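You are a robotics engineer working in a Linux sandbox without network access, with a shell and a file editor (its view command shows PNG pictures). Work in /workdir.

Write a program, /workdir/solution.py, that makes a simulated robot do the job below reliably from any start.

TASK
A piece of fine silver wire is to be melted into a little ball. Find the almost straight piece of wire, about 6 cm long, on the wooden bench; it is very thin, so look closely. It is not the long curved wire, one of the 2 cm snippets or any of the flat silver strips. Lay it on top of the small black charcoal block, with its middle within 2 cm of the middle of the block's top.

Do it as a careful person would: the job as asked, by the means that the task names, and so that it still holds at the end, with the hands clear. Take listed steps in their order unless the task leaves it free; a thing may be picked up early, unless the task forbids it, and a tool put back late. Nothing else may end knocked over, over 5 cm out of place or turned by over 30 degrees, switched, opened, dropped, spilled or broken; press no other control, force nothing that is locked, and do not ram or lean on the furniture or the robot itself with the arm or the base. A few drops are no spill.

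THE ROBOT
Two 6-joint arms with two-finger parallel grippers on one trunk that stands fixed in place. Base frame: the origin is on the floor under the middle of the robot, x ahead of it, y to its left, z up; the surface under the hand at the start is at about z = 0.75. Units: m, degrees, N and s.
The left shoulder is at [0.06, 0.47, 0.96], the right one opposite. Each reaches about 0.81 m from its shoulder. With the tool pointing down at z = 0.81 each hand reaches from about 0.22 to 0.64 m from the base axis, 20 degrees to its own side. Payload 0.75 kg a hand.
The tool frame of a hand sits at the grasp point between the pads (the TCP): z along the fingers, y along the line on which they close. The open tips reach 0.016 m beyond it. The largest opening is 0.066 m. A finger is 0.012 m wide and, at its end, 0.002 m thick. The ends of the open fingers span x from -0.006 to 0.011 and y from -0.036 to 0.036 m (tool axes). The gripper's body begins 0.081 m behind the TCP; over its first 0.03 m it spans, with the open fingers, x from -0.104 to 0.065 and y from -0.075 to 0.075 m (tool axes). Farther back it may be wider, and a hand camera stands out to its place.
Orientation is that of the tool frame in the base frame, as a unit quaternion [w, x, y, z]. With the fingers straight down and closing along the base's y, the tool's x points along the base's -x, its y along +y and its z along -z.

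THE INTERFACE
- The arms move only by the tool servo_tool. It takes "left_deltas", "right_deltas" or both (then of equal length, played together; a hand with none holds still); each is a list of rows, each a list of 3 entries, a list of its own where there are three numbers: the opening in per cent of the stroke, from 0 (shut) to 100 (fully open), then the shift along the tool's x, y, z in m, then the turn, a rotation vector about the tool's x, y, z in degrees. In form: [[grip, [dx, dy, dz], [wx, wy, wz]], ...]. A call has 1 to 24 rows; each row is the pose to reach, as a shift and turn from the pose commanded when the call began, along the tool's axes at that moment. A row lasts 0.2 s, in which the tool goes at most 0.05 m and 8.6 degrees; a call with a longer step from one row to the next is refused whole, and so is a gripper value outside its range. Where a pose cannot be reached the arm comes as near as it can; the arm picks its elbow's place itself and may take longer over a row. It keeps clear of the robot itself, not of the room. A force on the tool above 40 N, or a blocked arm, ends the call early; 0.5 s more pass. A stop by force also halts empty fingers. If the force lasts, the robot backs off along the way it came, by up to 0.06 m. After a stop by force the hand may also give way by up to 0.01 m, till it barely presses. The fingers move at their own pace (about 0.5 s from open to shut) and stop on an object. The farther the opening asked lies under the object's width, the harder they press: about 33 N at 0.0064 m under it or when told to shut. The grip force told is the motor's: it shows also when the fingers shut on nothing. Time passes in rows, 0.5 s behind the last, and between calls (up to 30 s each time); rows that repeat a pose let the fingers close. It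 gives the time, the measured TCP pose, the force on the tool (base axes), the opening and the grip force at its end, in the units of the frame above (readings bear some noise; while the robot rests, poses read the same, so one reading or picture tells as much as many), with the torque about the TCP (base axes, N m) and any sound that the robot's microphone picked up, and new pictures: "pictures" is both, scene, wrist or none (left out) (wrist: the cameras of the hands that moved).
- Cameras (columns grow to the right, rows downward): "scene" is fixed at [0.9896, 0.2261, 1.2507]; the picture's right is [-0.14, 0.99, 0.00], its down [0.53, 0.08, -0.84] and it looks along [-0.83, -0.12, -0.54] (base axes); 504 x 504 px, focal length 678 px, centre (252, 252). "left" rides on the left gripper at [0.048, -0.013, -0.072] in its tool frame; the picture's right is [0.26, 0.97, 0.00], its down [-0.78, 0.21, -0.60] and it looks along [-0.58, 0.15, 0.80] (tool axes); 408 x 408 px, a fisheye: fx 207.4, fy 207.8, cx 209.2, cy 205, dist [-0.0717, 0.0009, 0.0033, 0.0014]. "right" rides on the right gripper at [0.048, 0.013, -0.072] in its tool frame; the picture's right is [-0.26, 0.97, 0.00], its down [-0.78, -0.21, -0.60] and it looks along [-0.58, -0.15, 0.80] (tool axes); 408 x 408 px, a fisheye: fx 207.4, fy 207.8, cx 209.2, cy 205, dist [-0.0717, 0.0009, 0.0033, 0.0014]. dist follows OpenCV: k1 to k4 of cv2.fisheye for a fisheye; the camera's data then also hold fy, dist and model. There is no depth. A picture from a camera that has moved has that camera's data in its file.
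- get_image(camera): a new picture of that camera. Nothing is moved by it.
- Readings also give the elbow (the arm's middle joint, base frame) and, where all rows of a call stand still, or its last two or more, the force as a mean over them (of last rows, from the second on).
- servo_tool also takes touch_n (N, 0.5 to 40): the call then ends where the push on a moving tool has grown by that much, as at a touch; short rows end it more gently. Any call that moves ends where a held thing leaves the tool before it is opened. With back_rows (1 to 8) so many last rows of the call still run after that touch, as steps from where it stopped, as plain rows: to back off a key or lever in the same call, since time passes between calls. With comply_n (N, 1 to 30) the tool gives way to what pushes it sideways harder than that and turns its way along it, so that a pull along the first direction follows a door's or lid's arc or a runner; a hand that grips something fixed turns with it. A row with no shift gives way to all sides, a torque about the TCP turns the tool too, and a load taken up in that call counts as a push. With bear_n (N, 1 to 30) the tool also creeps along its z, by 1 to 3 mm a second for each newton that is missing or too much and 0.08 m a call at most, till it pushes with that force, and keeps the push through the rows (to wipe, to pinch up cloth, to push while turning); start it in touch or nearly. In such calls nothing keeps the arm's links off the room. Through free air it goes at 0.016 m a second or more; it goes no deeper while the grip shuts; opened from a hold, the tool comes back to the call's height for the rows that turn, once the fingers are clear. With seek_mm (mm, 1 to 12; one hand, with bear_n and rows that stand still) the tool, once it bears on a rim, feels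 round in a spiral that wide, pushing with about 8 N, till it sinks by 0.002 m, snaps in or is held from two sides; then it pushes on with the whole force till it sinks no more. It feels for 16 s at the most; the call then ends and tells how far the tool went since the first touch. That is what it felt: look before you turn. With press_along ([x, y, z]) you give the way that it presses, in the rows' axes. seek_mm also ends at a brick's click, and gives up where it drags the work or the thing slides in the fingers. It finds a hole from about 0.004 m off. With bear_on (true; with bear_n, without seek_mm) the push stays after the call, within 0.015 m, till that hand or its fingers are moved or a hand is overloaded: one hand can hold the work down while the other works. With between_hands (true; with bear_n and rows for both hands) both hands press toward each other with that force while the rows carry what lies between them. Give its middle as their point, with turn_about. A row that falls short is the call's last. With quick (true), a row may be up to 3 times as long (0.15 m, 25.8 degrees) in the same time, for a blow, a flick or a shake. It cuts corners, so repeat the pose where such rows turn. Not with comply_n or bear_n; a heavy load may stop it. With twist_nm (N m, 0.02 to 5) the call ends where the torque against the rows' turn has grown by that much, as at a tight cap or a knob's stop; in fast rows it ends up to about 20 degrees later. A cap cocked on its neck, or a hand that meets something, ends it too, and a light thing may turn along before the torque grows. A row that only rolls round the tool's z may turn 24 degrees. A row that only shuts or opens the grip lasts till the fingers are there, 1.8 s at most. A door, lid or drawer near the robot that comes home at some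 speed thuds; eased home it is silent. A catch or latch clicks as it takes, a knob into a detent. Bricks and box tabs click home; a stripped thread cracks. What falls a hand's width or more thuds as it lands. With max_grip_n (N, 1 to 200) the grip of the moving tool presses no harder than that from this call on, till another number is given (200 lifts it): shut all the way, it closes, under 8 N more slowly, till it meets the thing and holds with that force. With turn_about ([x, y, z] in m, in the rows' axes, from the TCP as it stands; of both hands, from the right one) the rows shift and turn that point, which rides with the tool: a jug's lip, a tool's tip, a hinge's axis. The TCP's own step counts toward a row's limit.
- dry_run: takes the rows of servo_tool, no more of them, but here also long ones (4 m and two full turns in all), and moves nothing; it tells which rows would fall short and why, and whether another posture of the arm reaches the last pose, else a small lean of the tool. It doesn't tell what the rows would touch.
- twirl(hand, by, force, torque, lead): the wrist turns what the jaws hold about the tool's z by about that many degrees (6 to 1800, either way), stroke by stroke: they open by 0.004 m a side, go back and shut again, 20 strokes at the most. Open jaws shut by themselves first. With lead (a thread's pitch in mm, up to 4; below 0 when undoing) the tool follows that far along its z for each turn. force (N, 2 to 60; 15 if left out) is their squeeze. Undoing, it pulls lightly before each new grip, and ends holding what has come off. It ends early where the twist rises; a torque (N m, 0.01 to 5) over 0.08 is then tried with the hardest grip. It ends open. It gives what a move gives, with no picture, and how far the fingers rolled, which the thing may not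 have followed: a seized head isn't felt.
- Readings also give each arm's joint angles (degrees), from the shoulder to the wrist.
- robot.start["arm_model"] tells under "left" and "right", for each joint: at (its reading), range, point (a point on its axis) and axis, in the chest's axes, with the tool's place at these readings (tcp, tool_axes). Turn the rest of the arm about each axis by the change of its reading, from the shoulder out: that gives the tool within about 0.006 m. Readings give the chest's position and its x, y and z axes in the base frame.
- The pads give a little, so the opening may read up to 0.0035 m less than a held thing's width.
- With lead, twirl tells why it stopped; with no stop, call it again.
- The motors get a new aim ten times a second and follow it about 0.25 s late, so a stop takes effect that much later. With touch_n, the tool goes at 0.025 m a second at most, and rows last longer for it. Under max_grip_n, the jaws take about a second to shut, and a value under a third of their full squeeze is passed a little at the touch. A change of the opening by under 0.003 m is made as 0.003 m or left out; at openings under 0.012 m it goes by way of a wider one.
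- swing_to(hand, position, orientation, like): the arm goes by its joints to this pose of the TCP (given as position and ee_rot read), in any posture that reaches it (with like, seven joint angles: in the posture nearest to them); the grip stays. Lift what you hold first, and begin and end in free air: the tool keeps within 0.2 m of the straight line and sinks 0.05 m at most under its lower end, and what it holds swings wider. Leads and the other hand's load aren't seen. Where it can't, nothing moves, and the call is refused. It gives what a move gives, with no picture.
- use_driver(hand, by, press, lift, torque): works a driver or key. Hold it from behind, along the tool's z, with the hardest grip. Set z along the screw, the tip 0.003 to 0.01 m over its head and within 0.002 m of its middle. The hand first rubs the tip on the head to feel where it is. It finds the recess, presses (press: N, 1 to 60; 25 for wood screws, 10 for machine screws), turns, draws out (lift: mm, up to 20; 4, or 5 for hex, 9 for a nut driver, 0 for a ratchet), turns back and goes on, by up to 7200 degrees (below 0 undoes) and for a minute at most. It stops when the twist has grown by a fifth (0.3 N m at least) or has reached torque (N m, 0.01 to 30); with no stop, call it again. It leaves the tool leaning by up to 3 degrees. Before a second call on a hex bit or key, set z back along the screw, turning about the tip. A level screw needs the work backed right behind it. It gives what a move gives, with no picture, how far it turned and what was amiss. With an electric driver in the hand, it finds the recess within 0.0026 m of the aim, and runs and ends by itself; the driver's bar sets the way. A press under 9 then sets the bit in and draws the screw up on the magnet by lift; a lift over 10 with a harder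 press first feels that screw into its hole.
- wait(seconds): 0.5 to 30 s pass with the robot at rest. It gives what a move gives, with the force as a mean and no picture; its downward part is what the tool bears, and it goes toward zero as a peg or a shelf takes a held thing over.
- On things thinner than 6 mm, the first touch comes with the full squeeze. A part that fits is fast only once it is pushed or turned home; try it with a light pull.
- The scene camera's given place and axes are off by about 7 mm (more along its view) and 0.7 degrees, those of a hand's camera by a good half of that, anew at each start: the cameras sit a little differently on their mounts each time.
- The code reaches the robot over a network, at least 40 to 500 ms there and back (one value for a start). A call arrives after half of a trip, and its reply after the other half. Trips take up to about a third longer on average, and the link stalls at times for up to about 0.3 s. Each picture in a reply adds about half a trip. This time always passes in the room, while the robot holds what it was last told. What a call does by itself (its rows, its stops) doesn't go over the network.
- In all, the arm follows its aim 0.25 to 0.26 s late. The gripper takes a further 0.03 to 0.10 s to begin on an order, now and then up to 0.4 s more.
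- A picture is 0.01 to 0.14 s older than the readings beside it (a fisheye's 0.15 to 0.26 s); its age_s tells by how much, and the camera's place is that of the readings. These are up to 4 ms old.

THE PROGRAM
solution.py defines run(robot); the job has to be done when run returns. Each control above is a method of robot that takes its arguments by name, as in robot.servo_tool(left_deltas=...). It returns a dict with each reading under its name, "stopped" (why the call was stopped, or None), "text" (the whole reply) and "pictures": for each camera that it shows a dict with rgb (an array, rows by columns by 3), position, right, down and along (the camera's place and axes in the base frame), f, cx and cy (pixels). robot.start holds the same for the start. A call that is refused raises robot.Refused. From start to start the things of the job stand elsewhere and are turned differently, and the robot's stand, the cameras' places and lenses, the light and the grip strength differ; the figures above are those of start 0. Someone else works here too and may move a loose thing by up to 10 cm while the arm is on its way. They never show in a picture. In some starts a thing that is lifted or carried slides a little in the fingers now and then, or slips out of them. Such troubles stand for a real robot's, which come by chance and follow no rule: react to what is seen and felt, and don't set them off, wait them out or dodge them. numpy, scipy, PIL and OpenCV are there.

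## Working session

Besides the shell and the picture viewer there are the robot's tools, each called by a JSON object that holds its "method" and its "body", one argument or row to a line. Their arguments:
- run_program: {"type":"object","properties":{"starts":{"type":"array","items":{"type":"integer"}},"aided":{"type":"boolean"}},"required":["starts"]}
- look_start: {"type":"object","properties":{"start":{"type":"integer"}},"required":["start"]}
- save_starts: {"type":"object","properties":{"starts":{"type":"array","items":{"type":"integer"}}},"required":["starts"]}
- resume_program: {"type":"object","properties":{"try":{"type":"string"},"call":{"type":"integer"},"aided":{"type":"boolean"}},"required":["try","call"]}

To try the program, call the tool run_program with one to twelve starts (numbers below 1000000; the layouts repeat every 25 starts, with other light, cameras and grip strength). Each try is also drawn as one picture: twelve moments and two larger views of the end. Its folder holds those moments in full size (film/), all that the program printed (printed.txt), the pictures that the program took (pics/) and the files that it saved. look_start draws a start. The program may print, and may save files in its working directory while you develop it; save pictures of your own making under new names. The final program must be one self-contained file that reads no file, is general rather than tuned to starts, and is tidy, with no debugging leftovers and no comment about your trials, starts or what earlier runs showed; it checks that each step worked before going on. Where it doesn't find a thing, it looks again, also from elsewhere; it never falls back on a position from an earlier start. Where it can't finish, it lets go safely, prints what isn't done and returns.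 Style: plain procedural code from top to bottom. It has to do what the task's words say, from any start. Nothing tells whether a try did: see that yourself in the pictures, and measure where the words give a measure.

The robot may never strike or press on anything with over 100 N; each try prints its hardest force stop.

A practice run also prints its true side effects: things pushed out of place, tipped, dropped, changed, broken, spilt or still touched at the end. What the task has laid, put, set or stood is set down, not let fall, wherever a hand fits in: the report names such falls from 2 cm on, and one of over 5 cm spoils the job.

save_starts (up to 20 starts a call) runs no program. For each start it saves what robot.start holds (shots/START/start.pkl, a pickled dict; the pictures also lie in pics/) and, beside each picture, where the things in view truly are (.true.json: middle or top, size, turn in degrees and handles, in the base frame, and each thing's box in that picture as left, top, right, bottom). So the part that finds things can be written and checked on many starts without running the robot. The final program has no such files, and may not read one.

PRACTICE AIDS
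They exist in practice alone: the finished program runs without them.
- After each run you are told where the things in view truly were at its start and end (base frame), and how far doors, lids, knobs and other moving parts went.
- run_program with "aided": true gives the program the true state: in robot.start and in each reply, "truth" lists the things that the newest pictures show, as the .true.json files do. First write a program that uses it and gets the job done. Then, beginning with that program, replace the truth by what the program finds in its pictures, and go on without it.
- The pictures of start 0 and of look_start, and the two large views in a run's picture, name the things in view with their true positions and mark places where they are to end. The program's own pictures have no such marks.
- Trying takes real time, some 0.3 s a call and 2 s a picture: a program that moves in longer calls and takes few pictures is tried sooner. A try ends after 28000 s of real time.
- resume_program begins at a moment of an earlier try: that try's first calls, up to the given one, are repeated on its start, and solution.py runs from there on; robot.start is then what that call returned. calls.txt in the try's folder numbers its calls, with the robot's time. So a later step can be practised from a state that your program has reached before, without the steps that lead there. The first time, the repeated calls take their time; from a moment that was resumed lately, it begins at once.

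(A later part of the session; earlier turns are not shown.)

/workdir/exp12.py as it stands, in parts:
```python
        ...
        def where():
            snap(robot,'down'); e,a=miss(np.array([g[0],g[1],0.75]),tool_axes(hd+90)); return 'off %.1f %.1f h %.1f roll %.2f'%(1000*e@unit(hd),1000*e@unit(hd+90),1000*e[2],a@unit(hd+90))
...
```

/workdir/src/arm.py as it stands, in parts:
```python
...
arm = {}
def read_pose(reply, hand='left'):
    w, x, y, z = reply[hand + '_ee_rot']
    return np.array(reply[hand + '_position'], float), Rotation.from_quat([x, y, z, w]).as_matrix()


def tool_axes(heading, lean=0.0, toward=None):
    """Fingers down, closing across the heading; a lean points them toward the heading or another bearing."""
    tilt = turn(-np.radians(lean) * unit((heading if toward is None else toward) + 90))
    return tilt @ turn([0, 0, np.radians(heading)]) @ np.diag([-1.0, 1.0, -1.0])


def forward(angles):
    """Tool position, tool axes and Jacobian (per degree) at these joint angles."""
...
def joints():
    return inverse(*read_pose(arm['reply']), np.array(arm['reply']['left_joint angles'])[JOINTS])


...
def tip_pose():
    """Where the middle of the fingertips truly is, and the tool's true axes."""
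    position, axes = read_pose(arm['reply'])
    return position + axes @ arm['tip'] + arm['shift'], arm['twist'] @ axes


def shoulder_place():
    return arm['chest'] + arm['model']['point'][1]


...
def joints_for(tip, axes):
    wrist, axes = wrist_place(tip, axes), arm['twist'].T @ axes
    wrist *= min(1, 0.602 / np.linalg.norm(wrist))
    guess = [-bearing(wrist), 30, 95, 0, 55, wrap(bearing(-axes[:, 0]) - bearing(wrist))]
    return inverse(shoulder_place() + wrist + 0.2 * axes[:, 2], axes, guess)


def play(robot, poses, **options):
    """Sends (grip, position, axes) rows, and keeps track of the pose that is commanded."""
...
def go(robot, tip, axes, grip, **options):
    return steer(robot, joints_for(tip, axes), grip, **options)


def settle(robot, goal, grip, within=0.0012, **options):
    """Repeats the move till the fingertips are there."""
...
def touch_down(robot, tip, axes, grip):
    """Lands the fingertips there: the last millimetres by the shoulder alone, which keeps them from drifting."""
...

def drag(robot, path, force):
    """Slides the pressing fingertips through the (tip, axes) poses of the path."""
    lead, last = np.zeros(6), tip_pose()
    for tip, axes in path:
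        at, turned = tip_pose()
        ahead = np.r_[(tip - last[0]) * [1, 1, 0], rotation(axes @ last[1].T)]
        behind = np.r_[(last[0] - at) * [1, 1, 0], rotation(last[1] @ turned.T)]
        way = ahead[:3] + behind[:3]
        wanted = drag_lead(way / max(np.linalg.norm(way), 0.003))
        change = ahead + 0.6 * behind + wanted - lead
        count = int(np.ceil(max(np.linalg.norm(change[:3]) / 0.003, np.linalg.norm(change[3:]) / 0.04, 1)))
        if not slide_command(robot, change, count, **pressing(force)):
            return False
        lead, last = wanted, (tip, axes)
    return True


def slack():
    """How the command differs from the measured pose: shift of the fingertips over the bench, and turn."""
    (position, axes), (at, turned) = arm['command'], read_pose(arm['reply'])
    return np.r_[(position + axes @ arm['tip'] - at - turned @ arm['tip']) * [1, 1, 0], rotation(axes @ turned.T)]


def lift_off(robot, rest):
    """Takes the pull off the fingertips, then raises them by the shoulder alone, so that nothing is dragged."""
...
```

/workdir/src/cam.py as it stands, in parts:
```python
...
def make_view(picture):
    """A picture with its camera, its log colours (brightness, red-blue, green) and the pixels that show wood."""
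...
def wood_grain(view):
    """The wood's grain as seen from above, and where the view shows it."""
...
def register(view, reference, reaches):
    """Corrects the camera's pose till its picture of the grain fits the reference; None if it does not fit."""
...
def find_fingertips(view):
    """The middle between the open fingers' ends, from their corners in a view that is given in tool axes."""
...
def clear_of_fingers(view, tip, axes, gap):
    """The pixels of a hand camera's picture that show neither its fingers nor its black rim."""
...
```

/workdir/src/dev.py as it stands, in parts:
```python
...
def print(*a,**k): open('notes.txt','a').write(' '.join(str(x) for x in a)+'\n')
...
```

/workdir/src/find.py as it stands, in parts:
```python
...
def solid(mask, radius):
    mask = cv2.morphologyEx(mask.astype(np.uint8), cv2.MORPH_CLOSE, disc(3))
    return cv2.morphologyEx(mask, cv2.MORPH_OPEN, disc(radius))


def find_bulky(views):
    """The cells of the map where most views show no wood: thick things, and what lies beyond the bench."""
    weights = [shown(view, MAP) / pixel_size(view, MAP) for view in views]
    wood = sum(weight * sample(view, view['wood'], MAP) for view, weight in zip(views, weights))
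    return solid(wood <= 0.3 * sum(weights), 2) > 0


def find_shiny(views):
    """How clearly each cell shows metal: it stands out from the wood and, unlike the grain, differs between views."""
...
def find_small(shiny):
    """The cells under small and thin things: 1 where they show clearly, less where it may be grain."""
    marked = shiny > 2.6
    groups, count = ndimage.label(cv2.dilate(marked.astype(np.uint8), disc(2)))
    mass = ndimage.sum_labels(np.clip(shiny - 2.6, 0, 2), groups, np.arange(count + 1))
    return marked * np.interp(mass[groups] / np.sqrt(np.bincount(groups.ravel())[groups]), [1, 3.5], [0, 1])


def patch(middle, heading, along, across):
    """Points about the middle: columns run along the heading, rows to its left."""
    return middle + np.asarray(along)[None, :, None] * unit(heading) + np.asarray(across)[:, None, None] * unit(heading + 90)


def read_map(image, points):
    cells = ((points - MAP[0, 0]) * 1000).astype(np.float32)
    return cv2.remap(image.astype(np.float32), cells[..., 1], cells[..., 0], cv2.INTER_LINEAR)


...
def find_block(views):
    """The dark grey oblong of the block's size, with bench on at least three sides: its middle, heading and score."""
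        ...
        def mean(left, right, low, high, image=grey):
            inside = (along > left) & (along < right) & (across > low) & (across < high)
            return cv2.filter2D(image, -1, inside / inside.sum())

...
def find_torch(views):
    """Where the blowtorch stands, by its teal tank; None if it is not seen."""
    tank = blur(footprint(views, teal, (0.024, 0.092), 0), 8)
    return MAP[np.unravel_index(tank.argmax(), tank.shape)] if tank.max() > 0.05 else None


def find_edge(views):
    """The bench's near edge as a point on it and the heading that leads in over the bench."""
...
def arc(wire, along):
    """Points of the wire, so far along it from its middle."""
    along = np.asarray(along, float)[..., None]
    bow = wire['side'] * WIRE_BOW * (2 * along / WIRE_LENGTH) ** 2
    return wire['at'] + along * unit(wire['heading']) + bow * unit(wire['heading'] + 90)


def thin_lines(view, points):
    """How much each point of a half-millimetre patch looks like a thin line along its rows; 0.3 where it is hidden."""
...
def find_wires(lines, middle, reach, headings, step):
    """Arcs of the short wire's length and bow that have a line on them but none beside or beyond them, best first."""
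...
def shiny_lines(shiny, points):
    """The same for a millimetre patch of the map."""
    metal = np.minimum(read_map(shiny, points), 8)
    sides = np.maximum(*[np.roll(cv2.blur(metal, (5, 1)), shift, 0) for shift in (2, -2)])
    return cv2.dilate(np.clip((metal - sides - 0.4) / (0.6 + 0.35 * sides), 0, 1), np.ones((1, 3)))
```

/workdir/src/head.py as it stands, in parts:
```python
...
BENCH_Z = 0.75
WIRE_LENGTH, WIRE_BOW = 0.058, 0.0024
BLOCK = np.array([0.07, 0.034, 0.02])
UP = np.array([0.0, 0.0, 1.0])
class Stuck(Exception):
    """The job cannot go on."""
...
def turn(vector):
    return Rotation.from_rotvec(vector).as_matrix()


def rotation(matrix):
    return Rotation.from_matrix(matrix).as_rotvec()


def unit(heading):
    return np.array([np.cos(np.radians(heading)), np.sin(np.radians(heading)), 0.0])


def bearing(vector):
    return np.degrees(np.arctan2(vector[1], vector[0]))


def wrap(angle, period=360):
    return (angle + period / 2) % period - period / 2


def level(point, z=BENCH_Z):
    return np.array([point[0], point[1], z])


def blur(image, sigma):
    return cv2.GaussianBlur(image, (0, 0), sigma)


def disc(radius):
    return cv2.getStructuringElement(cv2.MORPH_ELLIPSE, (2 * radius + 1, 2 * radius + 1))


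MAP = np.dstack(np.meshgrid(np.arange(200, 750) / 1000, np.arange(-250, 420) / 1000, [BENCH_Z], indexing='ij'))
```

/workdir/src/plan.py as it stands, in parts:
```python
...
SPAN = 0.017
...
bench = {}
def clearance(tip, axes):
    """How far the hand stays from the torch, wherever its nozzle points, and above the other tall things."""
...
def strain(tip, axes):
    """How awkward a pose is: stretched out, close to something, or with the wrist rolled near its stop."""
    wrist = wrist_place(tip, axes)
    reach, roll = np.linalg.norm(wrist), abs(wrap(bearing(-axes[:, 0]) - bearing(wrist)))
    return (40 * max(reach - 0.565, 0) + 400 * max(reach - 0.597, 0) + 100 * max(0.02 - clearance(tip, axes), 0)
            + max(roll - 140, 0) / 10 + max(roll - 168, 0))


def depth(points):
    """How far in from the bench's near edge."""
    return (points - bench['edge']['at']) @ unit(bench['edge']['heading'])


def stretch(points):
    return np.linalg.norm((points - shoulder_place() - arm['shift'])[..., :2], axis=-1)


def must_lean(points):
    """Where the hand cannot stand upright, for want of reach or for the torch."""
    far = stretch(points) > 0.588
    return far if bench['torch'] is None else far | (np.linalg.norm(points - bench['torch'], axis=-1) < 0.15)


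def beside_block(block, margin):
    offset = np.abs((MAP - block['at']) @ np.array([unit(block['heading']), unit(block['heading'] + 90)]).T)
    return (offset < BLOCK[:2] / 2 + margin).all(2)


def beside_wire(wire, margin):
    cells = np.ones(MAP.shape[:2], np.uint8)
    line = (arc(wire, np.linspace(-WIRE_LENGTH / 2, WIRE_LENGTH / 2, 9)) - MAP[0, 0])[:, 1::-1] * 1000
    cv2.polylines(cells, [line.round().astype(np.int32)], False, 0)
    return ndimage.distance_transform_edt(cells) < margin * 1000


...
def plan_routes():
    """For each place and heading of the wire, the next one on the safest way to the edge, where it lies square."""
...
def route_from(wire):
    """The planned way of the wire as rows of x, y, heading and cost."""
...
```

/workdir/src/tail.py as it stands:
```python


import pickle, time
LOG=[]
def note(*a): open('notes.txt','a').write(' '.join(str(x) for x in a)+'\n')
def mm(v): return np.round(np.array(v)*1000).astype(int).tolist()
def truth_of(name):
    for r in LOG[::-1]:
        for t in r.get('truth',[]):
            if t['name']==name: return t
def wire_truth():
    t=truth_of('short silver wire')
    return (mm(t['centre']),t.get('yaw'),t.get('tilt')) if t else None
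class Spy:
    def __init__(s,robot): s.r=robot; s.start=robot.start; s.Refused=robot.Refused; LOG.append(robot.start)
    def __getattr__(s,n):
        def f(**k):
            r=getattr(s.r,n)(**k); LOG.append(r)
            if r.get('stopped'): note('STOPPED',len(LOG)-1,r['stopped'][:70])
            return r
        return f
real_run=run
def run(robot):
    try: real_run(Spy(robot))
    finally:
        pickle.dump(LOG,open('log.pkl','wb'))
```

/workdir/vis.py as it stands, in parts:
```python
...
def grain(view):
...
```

View /workdir/tmp/a.png

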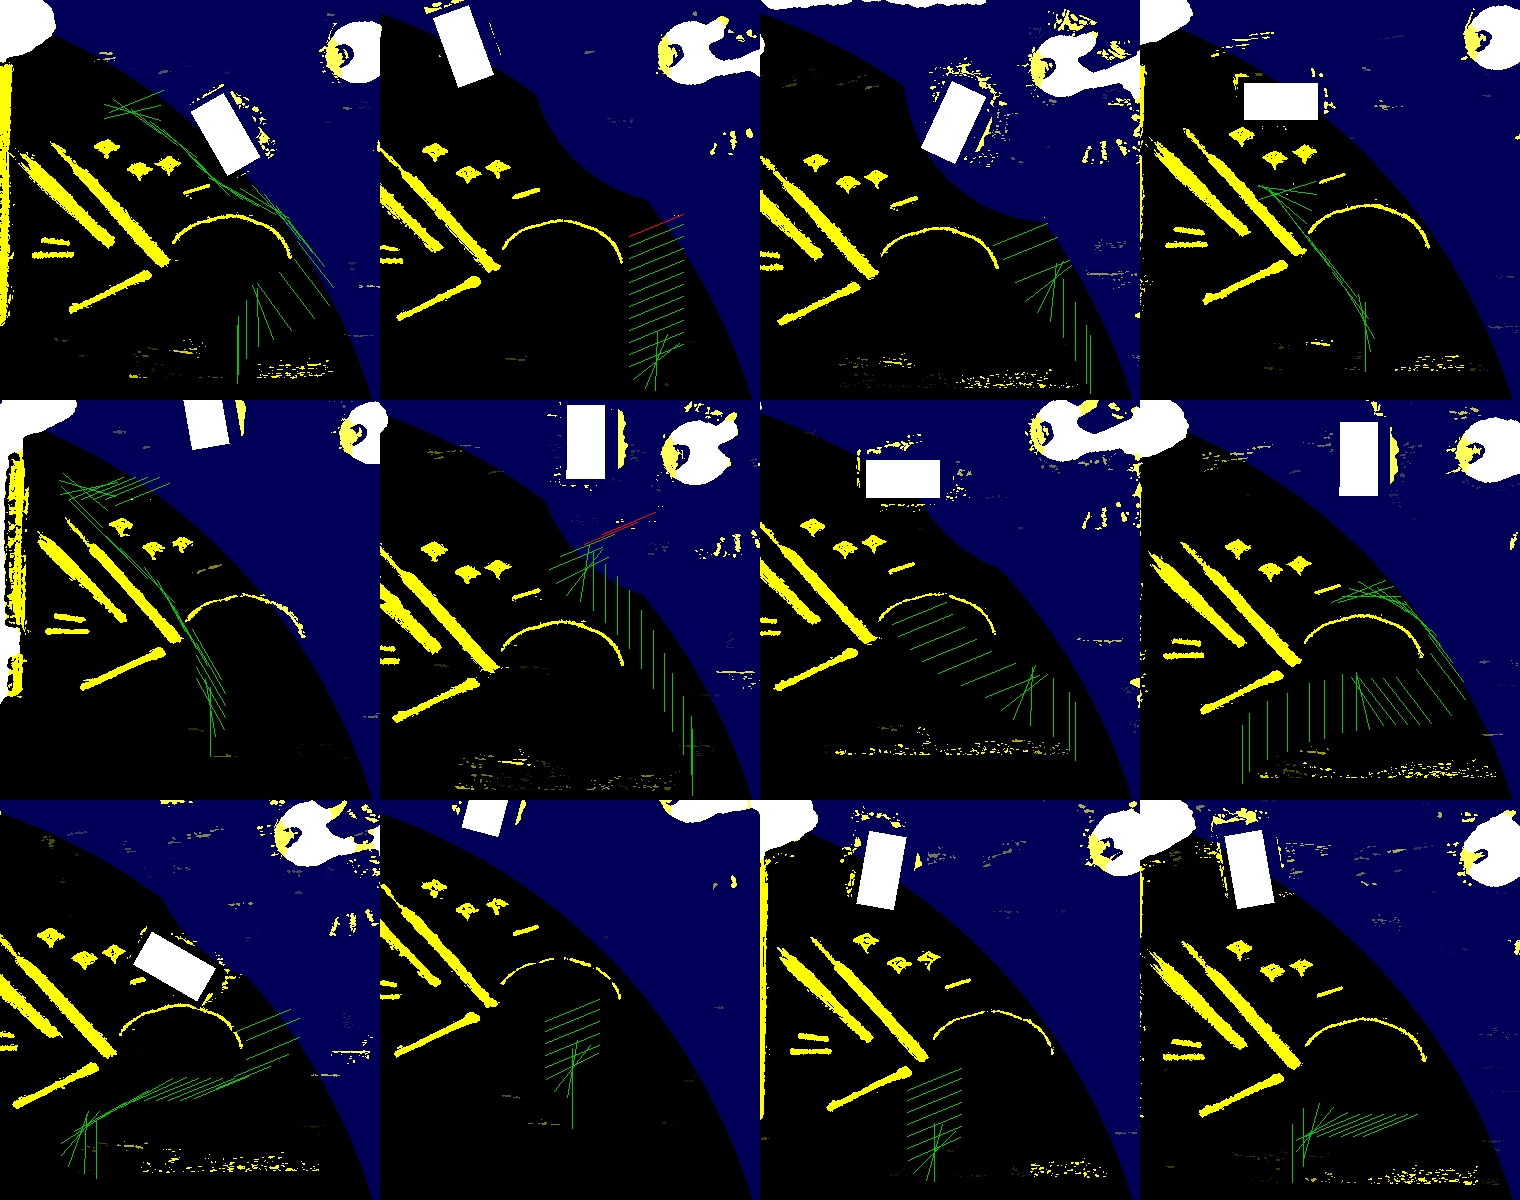

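```bash
cd /workdir; python3 - <<'E'
s=open('src/find.py').read()
i=s.index("    marked = shiny > 2.6"); j=s.index("def patch")
s=s[:i]+'''    groups, count = ndimage.label(blur(np.minimum(shiny, 6), 0.8) > 2.5, np.ones((3, 3)))
    mass = ndimage.sum_labels(np.clip(shiny - 2.5, 0, 3), groups, np.arange(count + 1))
    return np.where(groups > 0, np.interp(mass[groups], [10, 45], [0, 1]), 0)


'''+s[j:]
open('src/find.py','w').write(s)
E
cat > src/job.py <<'E'


# ---------------------------------------------------------------- moving about and looking

OPEN, SPREAD, AJAR, SHUT = 100, 52, 22, 0
HOVER = 0.033
SURVEY = [(0.42, 0.05, 0.94, -45, 10), (0.58, 0.13, 0.94, -30, 15), (0.47, 0.24, 0.94, -30, -5),
          (0.52, 0.18, 0.86, -10, -5), (0.47, 0.07, 0.86, -40, 0), (0.37, 0.0, 0.86, -45, -10),
          (0.36, 0.1, 0.86, -110, 0), (0.37, 0.19, 0.86, 0, -10)]


def crossing(tip, axes, height):
    """Poses on a level, straight way from above the fingertips to above the goal."""
    here, first, last = tip_pose()[0], joints(), joints_for(tip, axes)
    count = int(np.ceil(max(np.linalg.norm((tip - here)[:2]) / 0.06, np.abs(last - first)[3:].max() / 45, 1)))
    return [(level(here + share * (tip - here), height), arm['twist'] @ forward(first + share * (last - first))[1])
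            for share in np.linspace(0, 1, count + 1)]


def travel(robot, tip, axes, grip):
    """Up, across and down to the goal; over the torch where the way would pass too close to it."""
    here, turned = tip_pose()
    way = crossing(tip, axes, max(here[2], tip[2]))
    if min(clearance(*pose) for pose in way) < min(0.012, clearance(here, turned), clearance(tip, axes)) - 0.004:
        way = crossing(tip, axes, max(here[2], tip[2], 0.93))
    way = way[int(way[0][0][2] - here[2] < 0.03 and len(way) < 3):len(way) - int(way[-1][0][2] - tip[2] < 0.02)]
    return all(go(robot, *pose, grip, hold=0) for pose in way) and go(robot, tip, axes, grip, hold=2)


def look(robot, reaches=(14, 5, 3)):
    """A picture from the hand. Its fit to the bench's grain also tells where the hand truly is."""
    view = make_view(robot.get_image(camera='left')['pictures']['left'])
    position, axes = read_pose(arm['reply'])
    tip, at, aim = position + axes @ arm['tip'], view['at'], view['axes']
    view['clear'] = clear_of_fingers(view, tip, axes, arm['reply']['left_finger_gap'])
    view['at'], view['axes'] = tip + arm['shift'] + arm['twist'] @ (at - tip), arm['twist'] @ aim
    view = register(view, bench['grain'], reaches) or register(view, bench['grain'], (35, 12, 5, 3))
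    if view:
        arm['twist'] = view['axes'] @ aim.T
        arm['shift'] = view['at'] + arm['twist'] @ (tip - at) - tip
        LOG[-1].update(view=dict(at=view['at'], axes=view['axes']), pose=(position, axes, arm['reply']['left_finger_gap'], arm['tip']))  # dev
    else: note('no registration')  # dev
    return view


def get_ready(robot):
    """Clears the scene camera's view, maps the bench's grain with it and finds the fingertips in the hand's camera."""
    start = robot.start
    arm.update(model=start['arm_model']['left'], chest=np.array(start['chest position']), reply=start,
               command=read_pose(start), grip=OPEN, sag=np.array([0, -0.9, 0, 0, -0.2, 0]),
               tip=np.array([0.004, 0, 0.015]), shift=np.zeros(3), twist=np.eye(3))
    position, axes = read_pose(start, 'right')
    aside = axes.T @ (np.array([0.3, -0.38, 1.05]) - position)
    shares = np.linspace(0, 1, int(np.linalg.norm(aside) / 0.045) + 2)[1:]
    robot.servo_tool(right_deltas=[[OPEN, list(aside * share), [0, 0, 0]] for share in shares])
    go(robot, np.array([0.3, 0.45, 1.03]), tool_axes(0), OPEN)
    bench['scene'] = make_view(robot.get_image(camera='scene')['pictures']['scene'])
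    bench['grain'] = wood_grain(bench['scene'])
    for x, y, z, heading, lean in SURVEY[:3]:
        go(robot, np.array([x, y, z]), tool_axes(heading, lean), OPEN, hold=3)
        view = make_view(robot.get_image(camera='left')['pictures']['left'])
        position, axes = read_pose(arm['reply'])
        tip, miss = find_fingertips(dict(view, at=axes.T @ (view['at'] - position), axes=axes.T @ view['axes']))
        note('tips', np.round(tip * 1000, 1), round(miss, 1))  # dev
        if miss < 2.5:
            arm['tip'] = tip
            return
    raise Stuck("the fingertips were not found in the hand's camera")


def survey(robot, offset):
    """Looks over the bench from above, and finds its edge, the torch, the block and all that shines."""
    views = []
    for x, y, z, heading, lean in SURVEY:
        pose = np.array([x, y, z]) + offset, tool_axes(heading + 500 * offset[1], lean)
        if z < 0.9 and views and 'torch' not in bench:
            bench['torch'] = find_torch(views + [bench['scene']])
        if (z > 0.9 or 'torch' in bench) and clearance(*pose) > 0.015 and travel(robot, *pose, OPEN):
            views += filter(None, [look(robot, (25, 10, 4))])
    if len(views) < 3:
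        raise Stuck("the hand's camera does not recognise the bench")
    grains = [wood_grain(view) for view in views + [bench['scene']]]
    seen = sum(grain[1] for grain in grains)
    bench['grain'] = sum(grain[0] for grain in grains) / np.maximum(seen, 1), np.minimum(seen, 1)
    bench.update(edge=find_edge(views), torch=find_torch(views), block=find_block(views), shiny=find_shiny(views))
    on_bench, block = depth(MAP) > 0.006, bench['block']
    bulky = find_bulky(views) & on_bench & ~beside_block(block, 0.02)
    bench['tall'] = cv2.dilate(solid(bulky, 7), disc(25))
    bench['thick'] = (solid(bulky, 7) > 0) | beside_block(block, 0.002)
    bench['things'] = np.maximum(find_small(bench['shiny']) * on_bench * ~beside_block(block, 0.01), bulky | bench['thick'])
    note('survey', len(views), 'block', mm(block['at']), block['heading'], round(block['score'], 2), 'torch', mm(bench['torch']), 'edge', mm(bench['edge']['at'][0]))  # dev


def measure_wire(view, guess, reach, swing, others):
    """The wire near its guessed place and heading, leaving out the lines that belong to other things."""
    def lines(points):
        return np.where(read_map(others, points) > 0.5, np.float32(0.25), thin_lines(view, points))

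    wires = find_wires(lines, guess['at'], reach, guess['heading'] + np.arange(-swing, swing + 1, 2.5), 0.0005)
    wire = max(wires, key=lambda wire: wire['score'] - 3 * np.linalg.norm(wire['at'] - guess['at']))
    return find_wires(lines, wire['at'], 0.003, wire['heading'] + np.arange(-1.5, 2, 1), 0.0005)[0]


def look_at_wire(robot, wire, hold, others, reach=0.02, swing=25):
    """Hovers over the wire with the hand turned for this hold, and measures it."""
    tip = hold['tip'] + 0.008 * unit(bearing(-hold['axes'][:, 0]))
    view = travel(robot, level(tip, BENCH_Z + HOVER), hold['axes'], hold['grip']) and look(robot)
    found = measure_wire(view, wire, reach, swing, others) if view else dict(wire, score=0)
    note('  look', mm(found['at'][:2]), round(found['heading']), found['side'], 'score %.2f' % found['score'], 'miss', mm([(found['at'] - wire['at']) @ unit(wire['heading']), (found['at'] - wire['at']) @ unit(wire['heading'] + 90)]), round(found['heading'] - wire['heading']), 'truth', wire_truth())  # dev
    return found


def search_wire(robot):
    """Surveys the bench and looks closely at the likeliest lines, from other places too till one is the wire."""
    for offset in ([0, 0, 0], [-0.03, -0.05, 0], [0.01, 0.05, 0]):
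        survey(robot, np.array(offset))
        guesses = find_wires(lambda points: shiny_lines(bench['shiny'], points), level([0.44, 0.09]), 0.25,
                             np.arange(-90, 90, 2.5), 0.001)
        note('guesses', *['%.2f%s' % (g['score'], mm(g['at'][:2])) for g in guesses[:4]])  # dev
        best = dict(score=0.95)
        for guess in guesses[:4]:
            things = bench['things'] * ~beside_wire(guess, 0.003)
            hold = pressing_hold(guess, must_lean(guess['at']))
            if guess['score'] + 0.75 < best['score'] or hold['strain'] > 8 or depth(guess['at']) < 0:
                continue
            wire = look_at_wire(robot, guess, hold, things, 0.008, 5)
            if wire['score'] > 0.35 and wire['score'] + guess['score'] > best['score']:
                best = dict(score=wire['score'] + guess['score'], wire=wire, things=things * ~beside_wire(wire, 0.003))
        if 'wire' in best:
            bench['things'] = best['things']
            return best['wire']
    raise Stuck('the short wire was not found on the bench')


# ---------------------------------------------------------------- sliding the wire to the edge

def pressing_hold(wire, leaning, along=None, turning=0):
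    """The easiest pose that presses on the wire: with spread fingers, or with shut ones on one spot."""
    spread = not leaning and along is None
    tip = arc(wire, [-SPAN, SPAN]).mean(0) if spread else arc(wire, along or 0)
    outward = wire['heading'] + 180 * (unit(wire['heading']) @ (tip - shoulder_place()) < 0)
    holds = []
    for heading in (wire['heading'] + 90, wire['heading'] - 90):
        for lean in (10, 16, 22, 28, 34) if leaning else (0,):
            axes = tool_axes(heading, lean, outward)
            cost = max(strain(tip, tool_axes(heading + change, lean, outward)) for change in (0, turning)) + lean / 30
            change = np.linalg.norm(rotation(axes @ tip_pose()[1].T))
            holds.append(dict(tip=tip + 0.001 * UP, axes=axes, grip=SPREAD if spread else SHUT, strain=cost + 0.15 * change))
    return min(holds, key=lambda hold: hold['strain'])


def overhang(wire):
    """How far the wire's end stands out over the edge, and the wire's heading in over the bench."""
    skew = wrap(wire['heading'] - bench['edge']['heading'], 180)
    return WIRE_LENGTH / 2 - depth(wire['at']) / max(np.cos(np.radians(skew)), 0.1), bench['edge']['heading'] + skew


def next_hold(wire):
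    """What to do next with the wire: a hold and the steps (x, y, heading) to slide it by, or none to pick it up."""
    out, inward = overhang(wire)
    skew, start = abs(inward - bench['edge']['heading']), np.r_[wire['at'][:2], wire['heading']]
    inner = np.sign(unit(wire['heading']) @ unit(inward))
    if skew < 22 and out > 0.0125:
        tip = arc(wire, inner * (out - WIRE_LENGTH / 2 - 0.012))
        return dict(tip=tip, axes=tool_axes(inward + 180, 15), grip=AJAR, steps=[])
    if skew < 18 and out > -0.012:
        shift = (out - 0.017) * unit(inward)
        return dict(pressing_hold(wire, False, inner * 0.012), steps=[start + shift * share for share in (0.5, 1)])
    if depth(arc(wire, [-SPAN, SPAN])).min() < 0.006:
        shift = 0.012 * unit(bench['edge']['heading'])
        return dict(pressing_hold(wire, False, inner * 0.008), steps=[start + shift, start + 2 * shift])
    route = route_from(wire)
    leaning = must_lean(level(route[0]))
    route[:, 2] = start[2] if leaning else route[:, 2]
    pace = np.abs(np.diff(route[:, :3], axis=0, prepend=route[:1, :3]))
    effort = np.cumsum(np.maximum(np.hypot(*pace[:, :2].T) / 0.045, pace[:, 2] / 35) * np.interp(route[:, 3], [3, 10], [1, 1.6]))
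    last = max(np.searchsorted(effort, 1) - 1, 1)
    switch = [k for k in range(4, last) if must_lean(level(route[k])) != leaning]
    last = min([last] + [k + 2 for k in switch])
    count = int(np.ceil(effort[last] * 3.6)) or 1
    steps = [route[round(last * (k + 1) / count), :3] for k in range(count)]
    return dict(pressing_hold(wire, leaning, turning=steps[-1][2] - start[2]), steps=steps)


def slide(robot, wire, hold):
    """One stroke: lands on the wire, slides it by the hold's steps and lifts off. Gives where the wire should be."""
    landed = touch_down(robot, hold['tip'], hold['axes'], hold['grip'])
    rest, (tip, axes) = slack(), tip_pose()
    note('stroke grip', hold['grip'], 'tool', round(bearing(-axes[:, 0])), 'lean', round(np.degrees(np.arccos(-axes[2, 2]))), 'r %.3f' % stretch(tip), 'land', landed, mm([(tip - hold['tip']) @ unit(wire['heading']), (tip - hold['tip']) @ unit(wire['heading'] + 90), tip[2] - BENCH_Z]), 'to', mm(hold['steps'][-1][:2]), round(hold['steps'][-1][2]), 'n', len(hold['steps']))  # dev
    if landed and abs((tip - hold['tip']) @ unit(wire['heading'] + 90)) < 0.0045:
        spins = [turn(np.radians(step[2] - wire['heading']) * UP) for step in hold['steps']]
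        drag(robot, [(level(step) + spin @ (tip - wire['at']), spin @ hold['axes']) for step, spin in zip(hold['steps'], spins)])
        end, turned = tip_pose()
        spin = rotation(turned @ axes.T)[2] * (hold['grip'] == SPREAD)
        wire = dict(wire, at=level(end + turn(spin * UP) @ (wire['at'] - tip)), heading=wire['heading'] + np.degrees(spin))
    lift_off(robot, rest)
    return wire


def slide_to_edge(robot, wire):
    """Stroke by stroke, with a look before each, till the wire's end can be taken. None if the wire is lost."""
    plan_routes()
    pickle.dump({k: v for k, v in bench.items() if k in ('things', 'thick', 'edge', 'torch', 'block', 'shiny')}, open('bench%d.pkl' % len(LOG), 'wb'))  # dev
    for _ in range(45):
        hold = next_hold(wire)
        found = look_at_wire(robot, wire, hold, bench['things'])
        if found['score'] < 0.3:
            aside = dict(hold, tip=hold['tip'] + 0.01 * unit(wire['heading']), grip=OPEN if hold['steps'] else AJAR)
            found = look_at_wire(robot, wire, aside, bench['things'], 0.05, 60)
            if found['score'] < 0.3:
                return None
        wire, hold = found, next_hold(found)
        tip, axes = tip_pose()
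        if np.linalg.norm(rotation(hold['axes'] @ axes.T)) < 0.45 and np.linalg.norm((hold['tip'] - tip)[:2]) < 0.035:
            if not hold['steps']:
                return wire
            wire = slide(robot, wire, hold)
    raise Stuck('the wire could not be slid to the edge')


# ---------------------------------------------------------------- picking it up and laying it down

def wire_in_hand(robot, held):
    """Looks for the wire between the fingers, and gives its middle and direction in tool axes; None if it is gone."""
    view = look(robot)
    tip, axes = tip_pose()
    guess = dict(at=tip + axes @ held['middle'], heading=bearing(axes @ held['along']))
    wire = measure_wire(view, guess, 0.012, 15, np.zeros(MAP.shape[:2])) if view else dict(score=0)
    note('  in hand %.2f' % wire['score'], view and mm(axes.T @ (wire['at'] - guess['at'])), view and round(wire['heading'] - guess['heading']), wire_truth())  # dev
    if wire['score'] > 0.25:
        return dict(middle=axes.T @ (wire['at'] - tip), along=axes.T @ unit(wire['heading']))
    return None


def pick_up(robot, wire):
    """Takes the wire by the end that stands out, lifts it and brings it in over the bench."""
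    hold, inward = next_hold(wire), overhang(wire)[1]
    settle(robot, joints_for(hold['tip'] + 0.008 * UP, hold['axes']), AJAR, step=0.008)
    if not settle(robot, joints_for(hold['tip'] - 0.006 * UP, hold['axes']), AJAR, step=0.004):
        travel(robot, hold['tip'] + HOVER * UP, hold['axes'], AJAR)
        return None
    play(robot, [(SHUT,) + arm['command']] * 3, max_grip_n=GRIP_FORCE)
    tip, axes = tip_pose()
    held = dict(middle=axes.T @ (wire['at'] - tip), along=axes.T @ unit(inward))
    note('gripped', mm(tip - hold['tip']), 'gap', arm['reply']['left_finger_gap'], arm['reply']['left_finger_force'], 'overhang', mm(overhang(wire)[0]), wire_truth())  # dev
    go(robot, tip + 0.02 * UP, axes, SHUT, step=0.005)
    go(robot, level(tip + 0.05 * unit(inward), BENCH_Z + HOVER), axes, SHUT, step=0.012, hold=2)
    return wire_in_hand(robot, held)


def laying_pose(held, block):
    """The easiest pose that holds the wire level, its middle over the block's and the fingertips just above the top."""
    along = held['along']
    down = np.array([0, 0, 1]) - along[2] * along
    down /= np.linalg.norm(down)
    upright = np.array([along, np.cross(-down, along), -down])
    poses = []
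    for heading in range(-180, 180, 15):
        for roll in range(-32, 33, 8):
            for pitch in (0, 10):
                axes = turn(np.radians(heading) * UP) @ turn([0, np.radians(pitch), 0]) @ turn([np.radians(roll), 0, 0]) @ upright
                tip = level(block['at'] - axes @ held['middle'], BENCH_Z + BLOCK[2] + 0.004)
                poses.append((strain(tip, axes) + abs(roll) / 40 + pitch / 20, tip, axes))
    note('lay strain %.1f' % min(p[0] for p in poses))  # dev
    return min(poses, key=lambda pose: pose[0])[1:]


def lay_down(robot, held):
    """Carries the wire low to the block, sees that the block is still there, and lets go just above its top."""
    tip, axes = laying_pose(held, bench['block'])
    here = tip_pose()[0]
    travel(robot, level(here + 0.03 * unit(0), BENCH_Z + HOVER), axes, SHUT)
    held = wire_in_hand(robot, held) or held
    travel(robot, level(tip, BENCH_Z + HOVER + 0.005), axes, SHUT)
    view = look(robot)
    block = find_block([view])
    note('block', mm(block['at'] - bench['block']['at']), round(block['score'], 2), 'tool', round(bearing(-axes[:, 0])), round(np.degrees(np.arccos(-axes[2, 2]))), wire_truth())  # dev
    settle(robot, joints_for(tip, axes), SHUT, step=0.004)
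    note('down', mm(tip_pose()[0] - tip), wire_truth())  # dev
    play(robot, [(AJAR,) + arm['command']] * 4)
    go(robot, tip + 0.03 * UP, axes, AJAR, step=0.005)
    go(robot, tip + 0.035 * UP, axes, OPEN, hold=2)
    look(robot)
    note('laid', wire_truth(), mm(truth_of('charcoal block')['centre']))  # dev
    go(robot, tip + 0.08 * UP, axes, OPEN, hold=2)
    look(robot)


GRIP_FORCE = 3


def run(robot):
    try:
        get_ready(robot)
        for _ in range(3):
            wire = slide_to_edge(robot, search_wire(robot))
            held = wire and pick_up(robot, wire)
            if held:
                lay_down(robot, held)
                break
    except Stuck as reason:
        print('Not done:', reason)
        note('Not done:', reason)  # dev
E
sed -i 's/def drag(robot, path, force):/def drag(robot, path):/; s/\*\*pressing(force)):/**pressing(PRESS)):/' src/arm.py; grep -n "pressing(" src/arm.py
cat > build.sh <<'E'
cd /workdir
if [ "$1" = final ]; then cat src/head.py src/cam.py src/find.py src/arm.py src/plan.py src/job.py | grep -v '# dev$' > solution.py
else cat src/head.py src/cam.py src/find.py src/arm.py src/plan.py src/job.py src/tail.py > solution.py; fi
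python3 -c "import solution"
E
sh build.sh
```

```text
133:def pressing(force):
146:    return play(robot, [(grip,) + arm['command']] * 4, **pressing(PRESS)) and tip_pose()[0][2] < BENCH_Z + 0.005
179:        if not slide_command(robot, change, count, **pressing(PRESS)):
193:    slide_command(robot, rest - slack(), 2, **pressing(3))
```

{"method": "run_program", "body": {
  "starts": [3],
  "aided": true
}}

```text
start 3: the program ran to its end; ended at 609 s after 383 calls; force stops 0; side effects: none; picture: runs/041_start3/film.png
truly, at the start (base frame, m): short silver wire middle [0.345, -0.005, 0.75], turned -90.0 degrees; charcoal block middle [0.613, 0.098, 0.76], turned 179.0 degrees; silver bezel strip middle [0.328, 0.204, 0.751], turned -90.0 degrees; long silver offcut middle [0.38, 0.231, 0.75], turned -90.0 degrees; first silver bezel strip bend middle [0.336, 0.186, 0.75], turned to 0.0 degrees (shut 0.0, open 80.0); short silver offcut middle [0.394, 0.228, 0.75], turned -90.0 degrees; second silver bezel strip bend middle [0.345, 0.17, 0.75], turned to 0.0 degrees (shut 0.0, open 80.0); brass tweezers middle [0.44, 0.221, 0.755], turned 46.0 degrees; third silver bezel strip bend middle [0.352, 0.154, 0.751], turned to 0.0 degrees (shut 0.0, open 80.0); brass tweezers arm middle [0.439, 0.227, 0.755], turned to -0.0 degrees (shut 0.0, open 4.0); fourth silver bezel strip bend middle [0.358, 0.141, 0.752], turned to 0.0 degrees (shut 0.0, open 80.0); soldering pick middle [0.434, 0.177, 0.754], turned 43.0 degrees; silver star plate middle [0.464, 0.143, 0.75], turned -90.0 degrees; silver star plate middle [0.487, 0.176, 0.75], turned -90.0 degrees; torch igniter button middle [0.585, -0.075, 0.897], slid to -0.0 (shut 0.0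, open 0.005); torch gas knob middle [0.585, -0.1, 0.875], turned to 0.0 degrees (shut 0.0, open 120.0)
truly, at the end (base frame, m): short silver wire middle [0.257, 0.006, 0.75], turned -26.0 degrees; charcoal block middle [0.609, 0.1, 0.76], turned 180.0 degrees; pink stone middle [0.489, 0.175, 0.752], turned -90.0 degrees; silver star plate middle [0.487, 0.176, 0.75], turned -90.0 degrees; purple stone middle [0.466, 0.142, 0.752], turned -90.0 degrees; silver star plate middle [0.464, 0.143, 0.75], turned -90.0 degrees; red stone middle [0.475, 0.114, 0.752], turned -60.0 degrees; silver star plate middle [0.47, 0.115, 0.75], turned -90.0 degrees; brass tweezers middle [0.44, 0.221, 0.755], turned 46.0 degrees; brass tweezers arm middle [0.439, 0.227, 0.755], turned to -0.0 degrees (shut 0.0, open 4.0); soldering pick middle [0.434, 0.177, 0.754], turned 43.0 degrees; thin silver offcut middle [0.447, 0.086, 0.75], turned -90.0 degrees; short silver offcut middle [0.394, 0.228, 0.75], turned -90.0 degrees; long silver offcut middle [0.38, 0.231, 0.75], turned -90.0 degrees; third hand swivel middle [0.61, 0.271, 0.818], turned to 0.0 degrees (shut -80.0, open 80.0); third hand stand middle [0.611, 0.272, 0.781], turned -90.0 degrees
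truly, parts that move: first silver bezel strip bend turns from 0 (shut) to 80 (open) degrees: 0 at the start, 0 to 0 on the way, 0 at the end; second silver bezel strip bend turns from 0 (shut) to 80 (open) degrees: 0 at the start, 0 to 0 on the way, 0 at the end; third silver bezel strip bend turns from 0 (shut) to 80 (open) degrees: 0 at the start, 0 to 0 on the way, 0 at the end; brass tweezers arm turns from 0 (shut) to 4 (open) degrees: -0 at the start, -0 to -0 on the way, -0 at the end; fourth silver bezel strip bend turns from 0 (shut) to 80 (open) degrees: 0 at the start, 0 to 0 on the way, 0 at the end; torch igniter button slides from 0 (shut) to 5 (open) mm: -0 at the start, -0 to -0 on the way, -0 at the end; torch gas knob turns from 0 (shut) to 120 (open) degrees: 0 at the start, 0 to 0 on the way, 0 at the end; third hand jaw turns from 0 (shut) to 10 (open) degrees: -0 at the start, -0 to -0 on the way, -0 at the end
Not done: the short wire was not found on the bench
```

```bash
cd /workdir; cat runs/041_start3/notes.txt | cut -c1-170
```

```text
tips [10.2  0.7  7.2] 1.7
survey 8 block [615, 102, 750] 0 0.51 torch [582, -69, 750] edge 248
guesses 0.87[341, -1] 0.48[253, 52] 0.44[321, 287] 0.40[624, 109]
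  look [342, -3] -66 1 score 0.85 miss [3, 0] 2 truth ([345, -5, 750], -90.0, 0)
  look [343, -4] -65 1 score 0.81 miss [1, 0] 0 truth ([345, -5, 750], -90.0, 0)
stroke grip 52 tool 25 lean 1 r 0.555 land True [1, 1, 2] to [299, -3] -66 n 4
  look [297, -2] -69 1 score 0.86 miss [-1, -1] -2 truth ([301, -4, 750], -91.0, 0)
stroke grip 52 tool 22 lean 0 r 0.530 land True [0, 1, 2] to [285, -3] -32 n 4
  look [283, 0] -35 1 score 0.64 miss [-4, 3] -3 truth ([287, -2, 750], -58.0, 0)
stroke grip 52 tool -125 lean 1 r 0.520 land True [1, -1, 2] to [277, 0] 0 n 4
  look [280, 2] -3 1 score 0.75 miss [4, 3] -3 truth ([282, 0, 750], -27.0, 0)
stroke grip 0 tool -93 lean 0 r 0.519 land True [-1, 1, 2] to [260, 4] -3 n 2
no registration
  look [263, 5] -3 1 score 0.00 miss [0, 0] 0 truth ([265, 3, 750], -26.0, 0)
no registration
  look [263, 5] -3 1 score 0.00 miss [0, 0] 0 truth ([265, 3, 750], -26.0, 0)
survey 8 block [615, 102, 750] 0 0.52 torch [583, -68, 750] edge 248
guesses 0.53[272, 4] 0.49[377, 239] 0.39[585, 162] 0.37[640, 95]
  look [272, 5] -2 1 score 0.51 miss [0, 1] -2 truth ([265, 3, 750], -26.0, 0)
  look [378, 231] -93 -1 score 0.19 miss [8, 1] -3 truth ([265, 3, 750], -26.0, 0)
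  look [585, 163] -83 1 score 0.19 miss [-1, 1] 0 truth ([265, 3, 750], -26.0, 0)
  look [641, 90] -43 1 score 0.03 miss [4, -3] -3 truth ([265, 3, 750], -26.0, 0)
  look [272, 5] -1 1 score 0.53 miss [0, 0] 0 truth ([265, 3, 750], -26.0, 0)
stroke grip 0 tool -91 lean 1 r 0.517 land True [3, -1, 2] to [260, 5] -1 n 2
no registration
  look [264, 7] -1 1 score 0.00 miss [0, 0] 0 truth ([257, 6, 750], -26.0, 1)
no registration
  look [264, 7] -1 1 score 0.00 miss [0, 0] 0 truth ([257, 6, 750], -26.0, 1)
survey 8 block [616, 99, 750] 0 0.52 torch [583, -68, 750] edge 248
guesses 0.40[254, 36] 0.37[582, -46] 0.36[377, 243] 0.34[385, 287]
  look [254, 35] -84 -1 score -0.02 miss [1, 0] 6 truth ([257, 6, 750], -26.0, 1)
  look [380, 238] -84 -1 score 0.11 miss [5, 3] 0 truth ([257, 6, 750], -26.0, 1)
no registration
  look [385, 287] -2 -1 score 0.00 miss [0, 0] 0 truth ([257, 6, 750], -26.0, 1)
survey 8 block [615, 99, 750] 0 0.5 torch [585, -66, 750] edge 248
guesses 0.49[412, 204] 0.42[378, 236] 0.39[636, 100] 0.36[466, 280]
  look [410, 205] 48 1 score 0.10 miss [-1, 2] 6 truth ([257, 6, 750], -26.0, 1)
  look [378, 228] -94 -1 score 0.20 miss [8, 0] -4 truth ([257, 6, 750], -26.0, 1)
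  look [636, 100] -46 -1 score 0.04 miss [0, 0] -3 truth ([257, 6, 750], -26.0, 1)
  look [469, 276] -54 -1 score 0.05 miss [6, 0] 0 truth ([257, 6, 750], -26.0, 1)
survey 8 block [610, 104, 750] 0 0.55 torch [585, -71, 750] edge 248
guesses 0.42[407, 278] 0.41[254, 66] 0.40[378, 228] 0.39[488, 178]
  look [413, 281] -3 -1 score 0.06 miss [5, 4] 0 truth ([257, 6, 750], -26.0, 1)
  look [252, 67] -86 1 score 0.14 miss [-1, -2] 4 truth ([257, 6, 750], -26.0, 1)
  look [377, 229] 86 1 score 0.17 miss [1, 1] -2 truth ([257, 6, 750], -26.0, 1)
  look [489, 172] 90 1 score 0.25 miss [-5, -1] 2 truth ([257, 6, 750], -26.0, 1)
Not done: the short wire was not found on the bench
```

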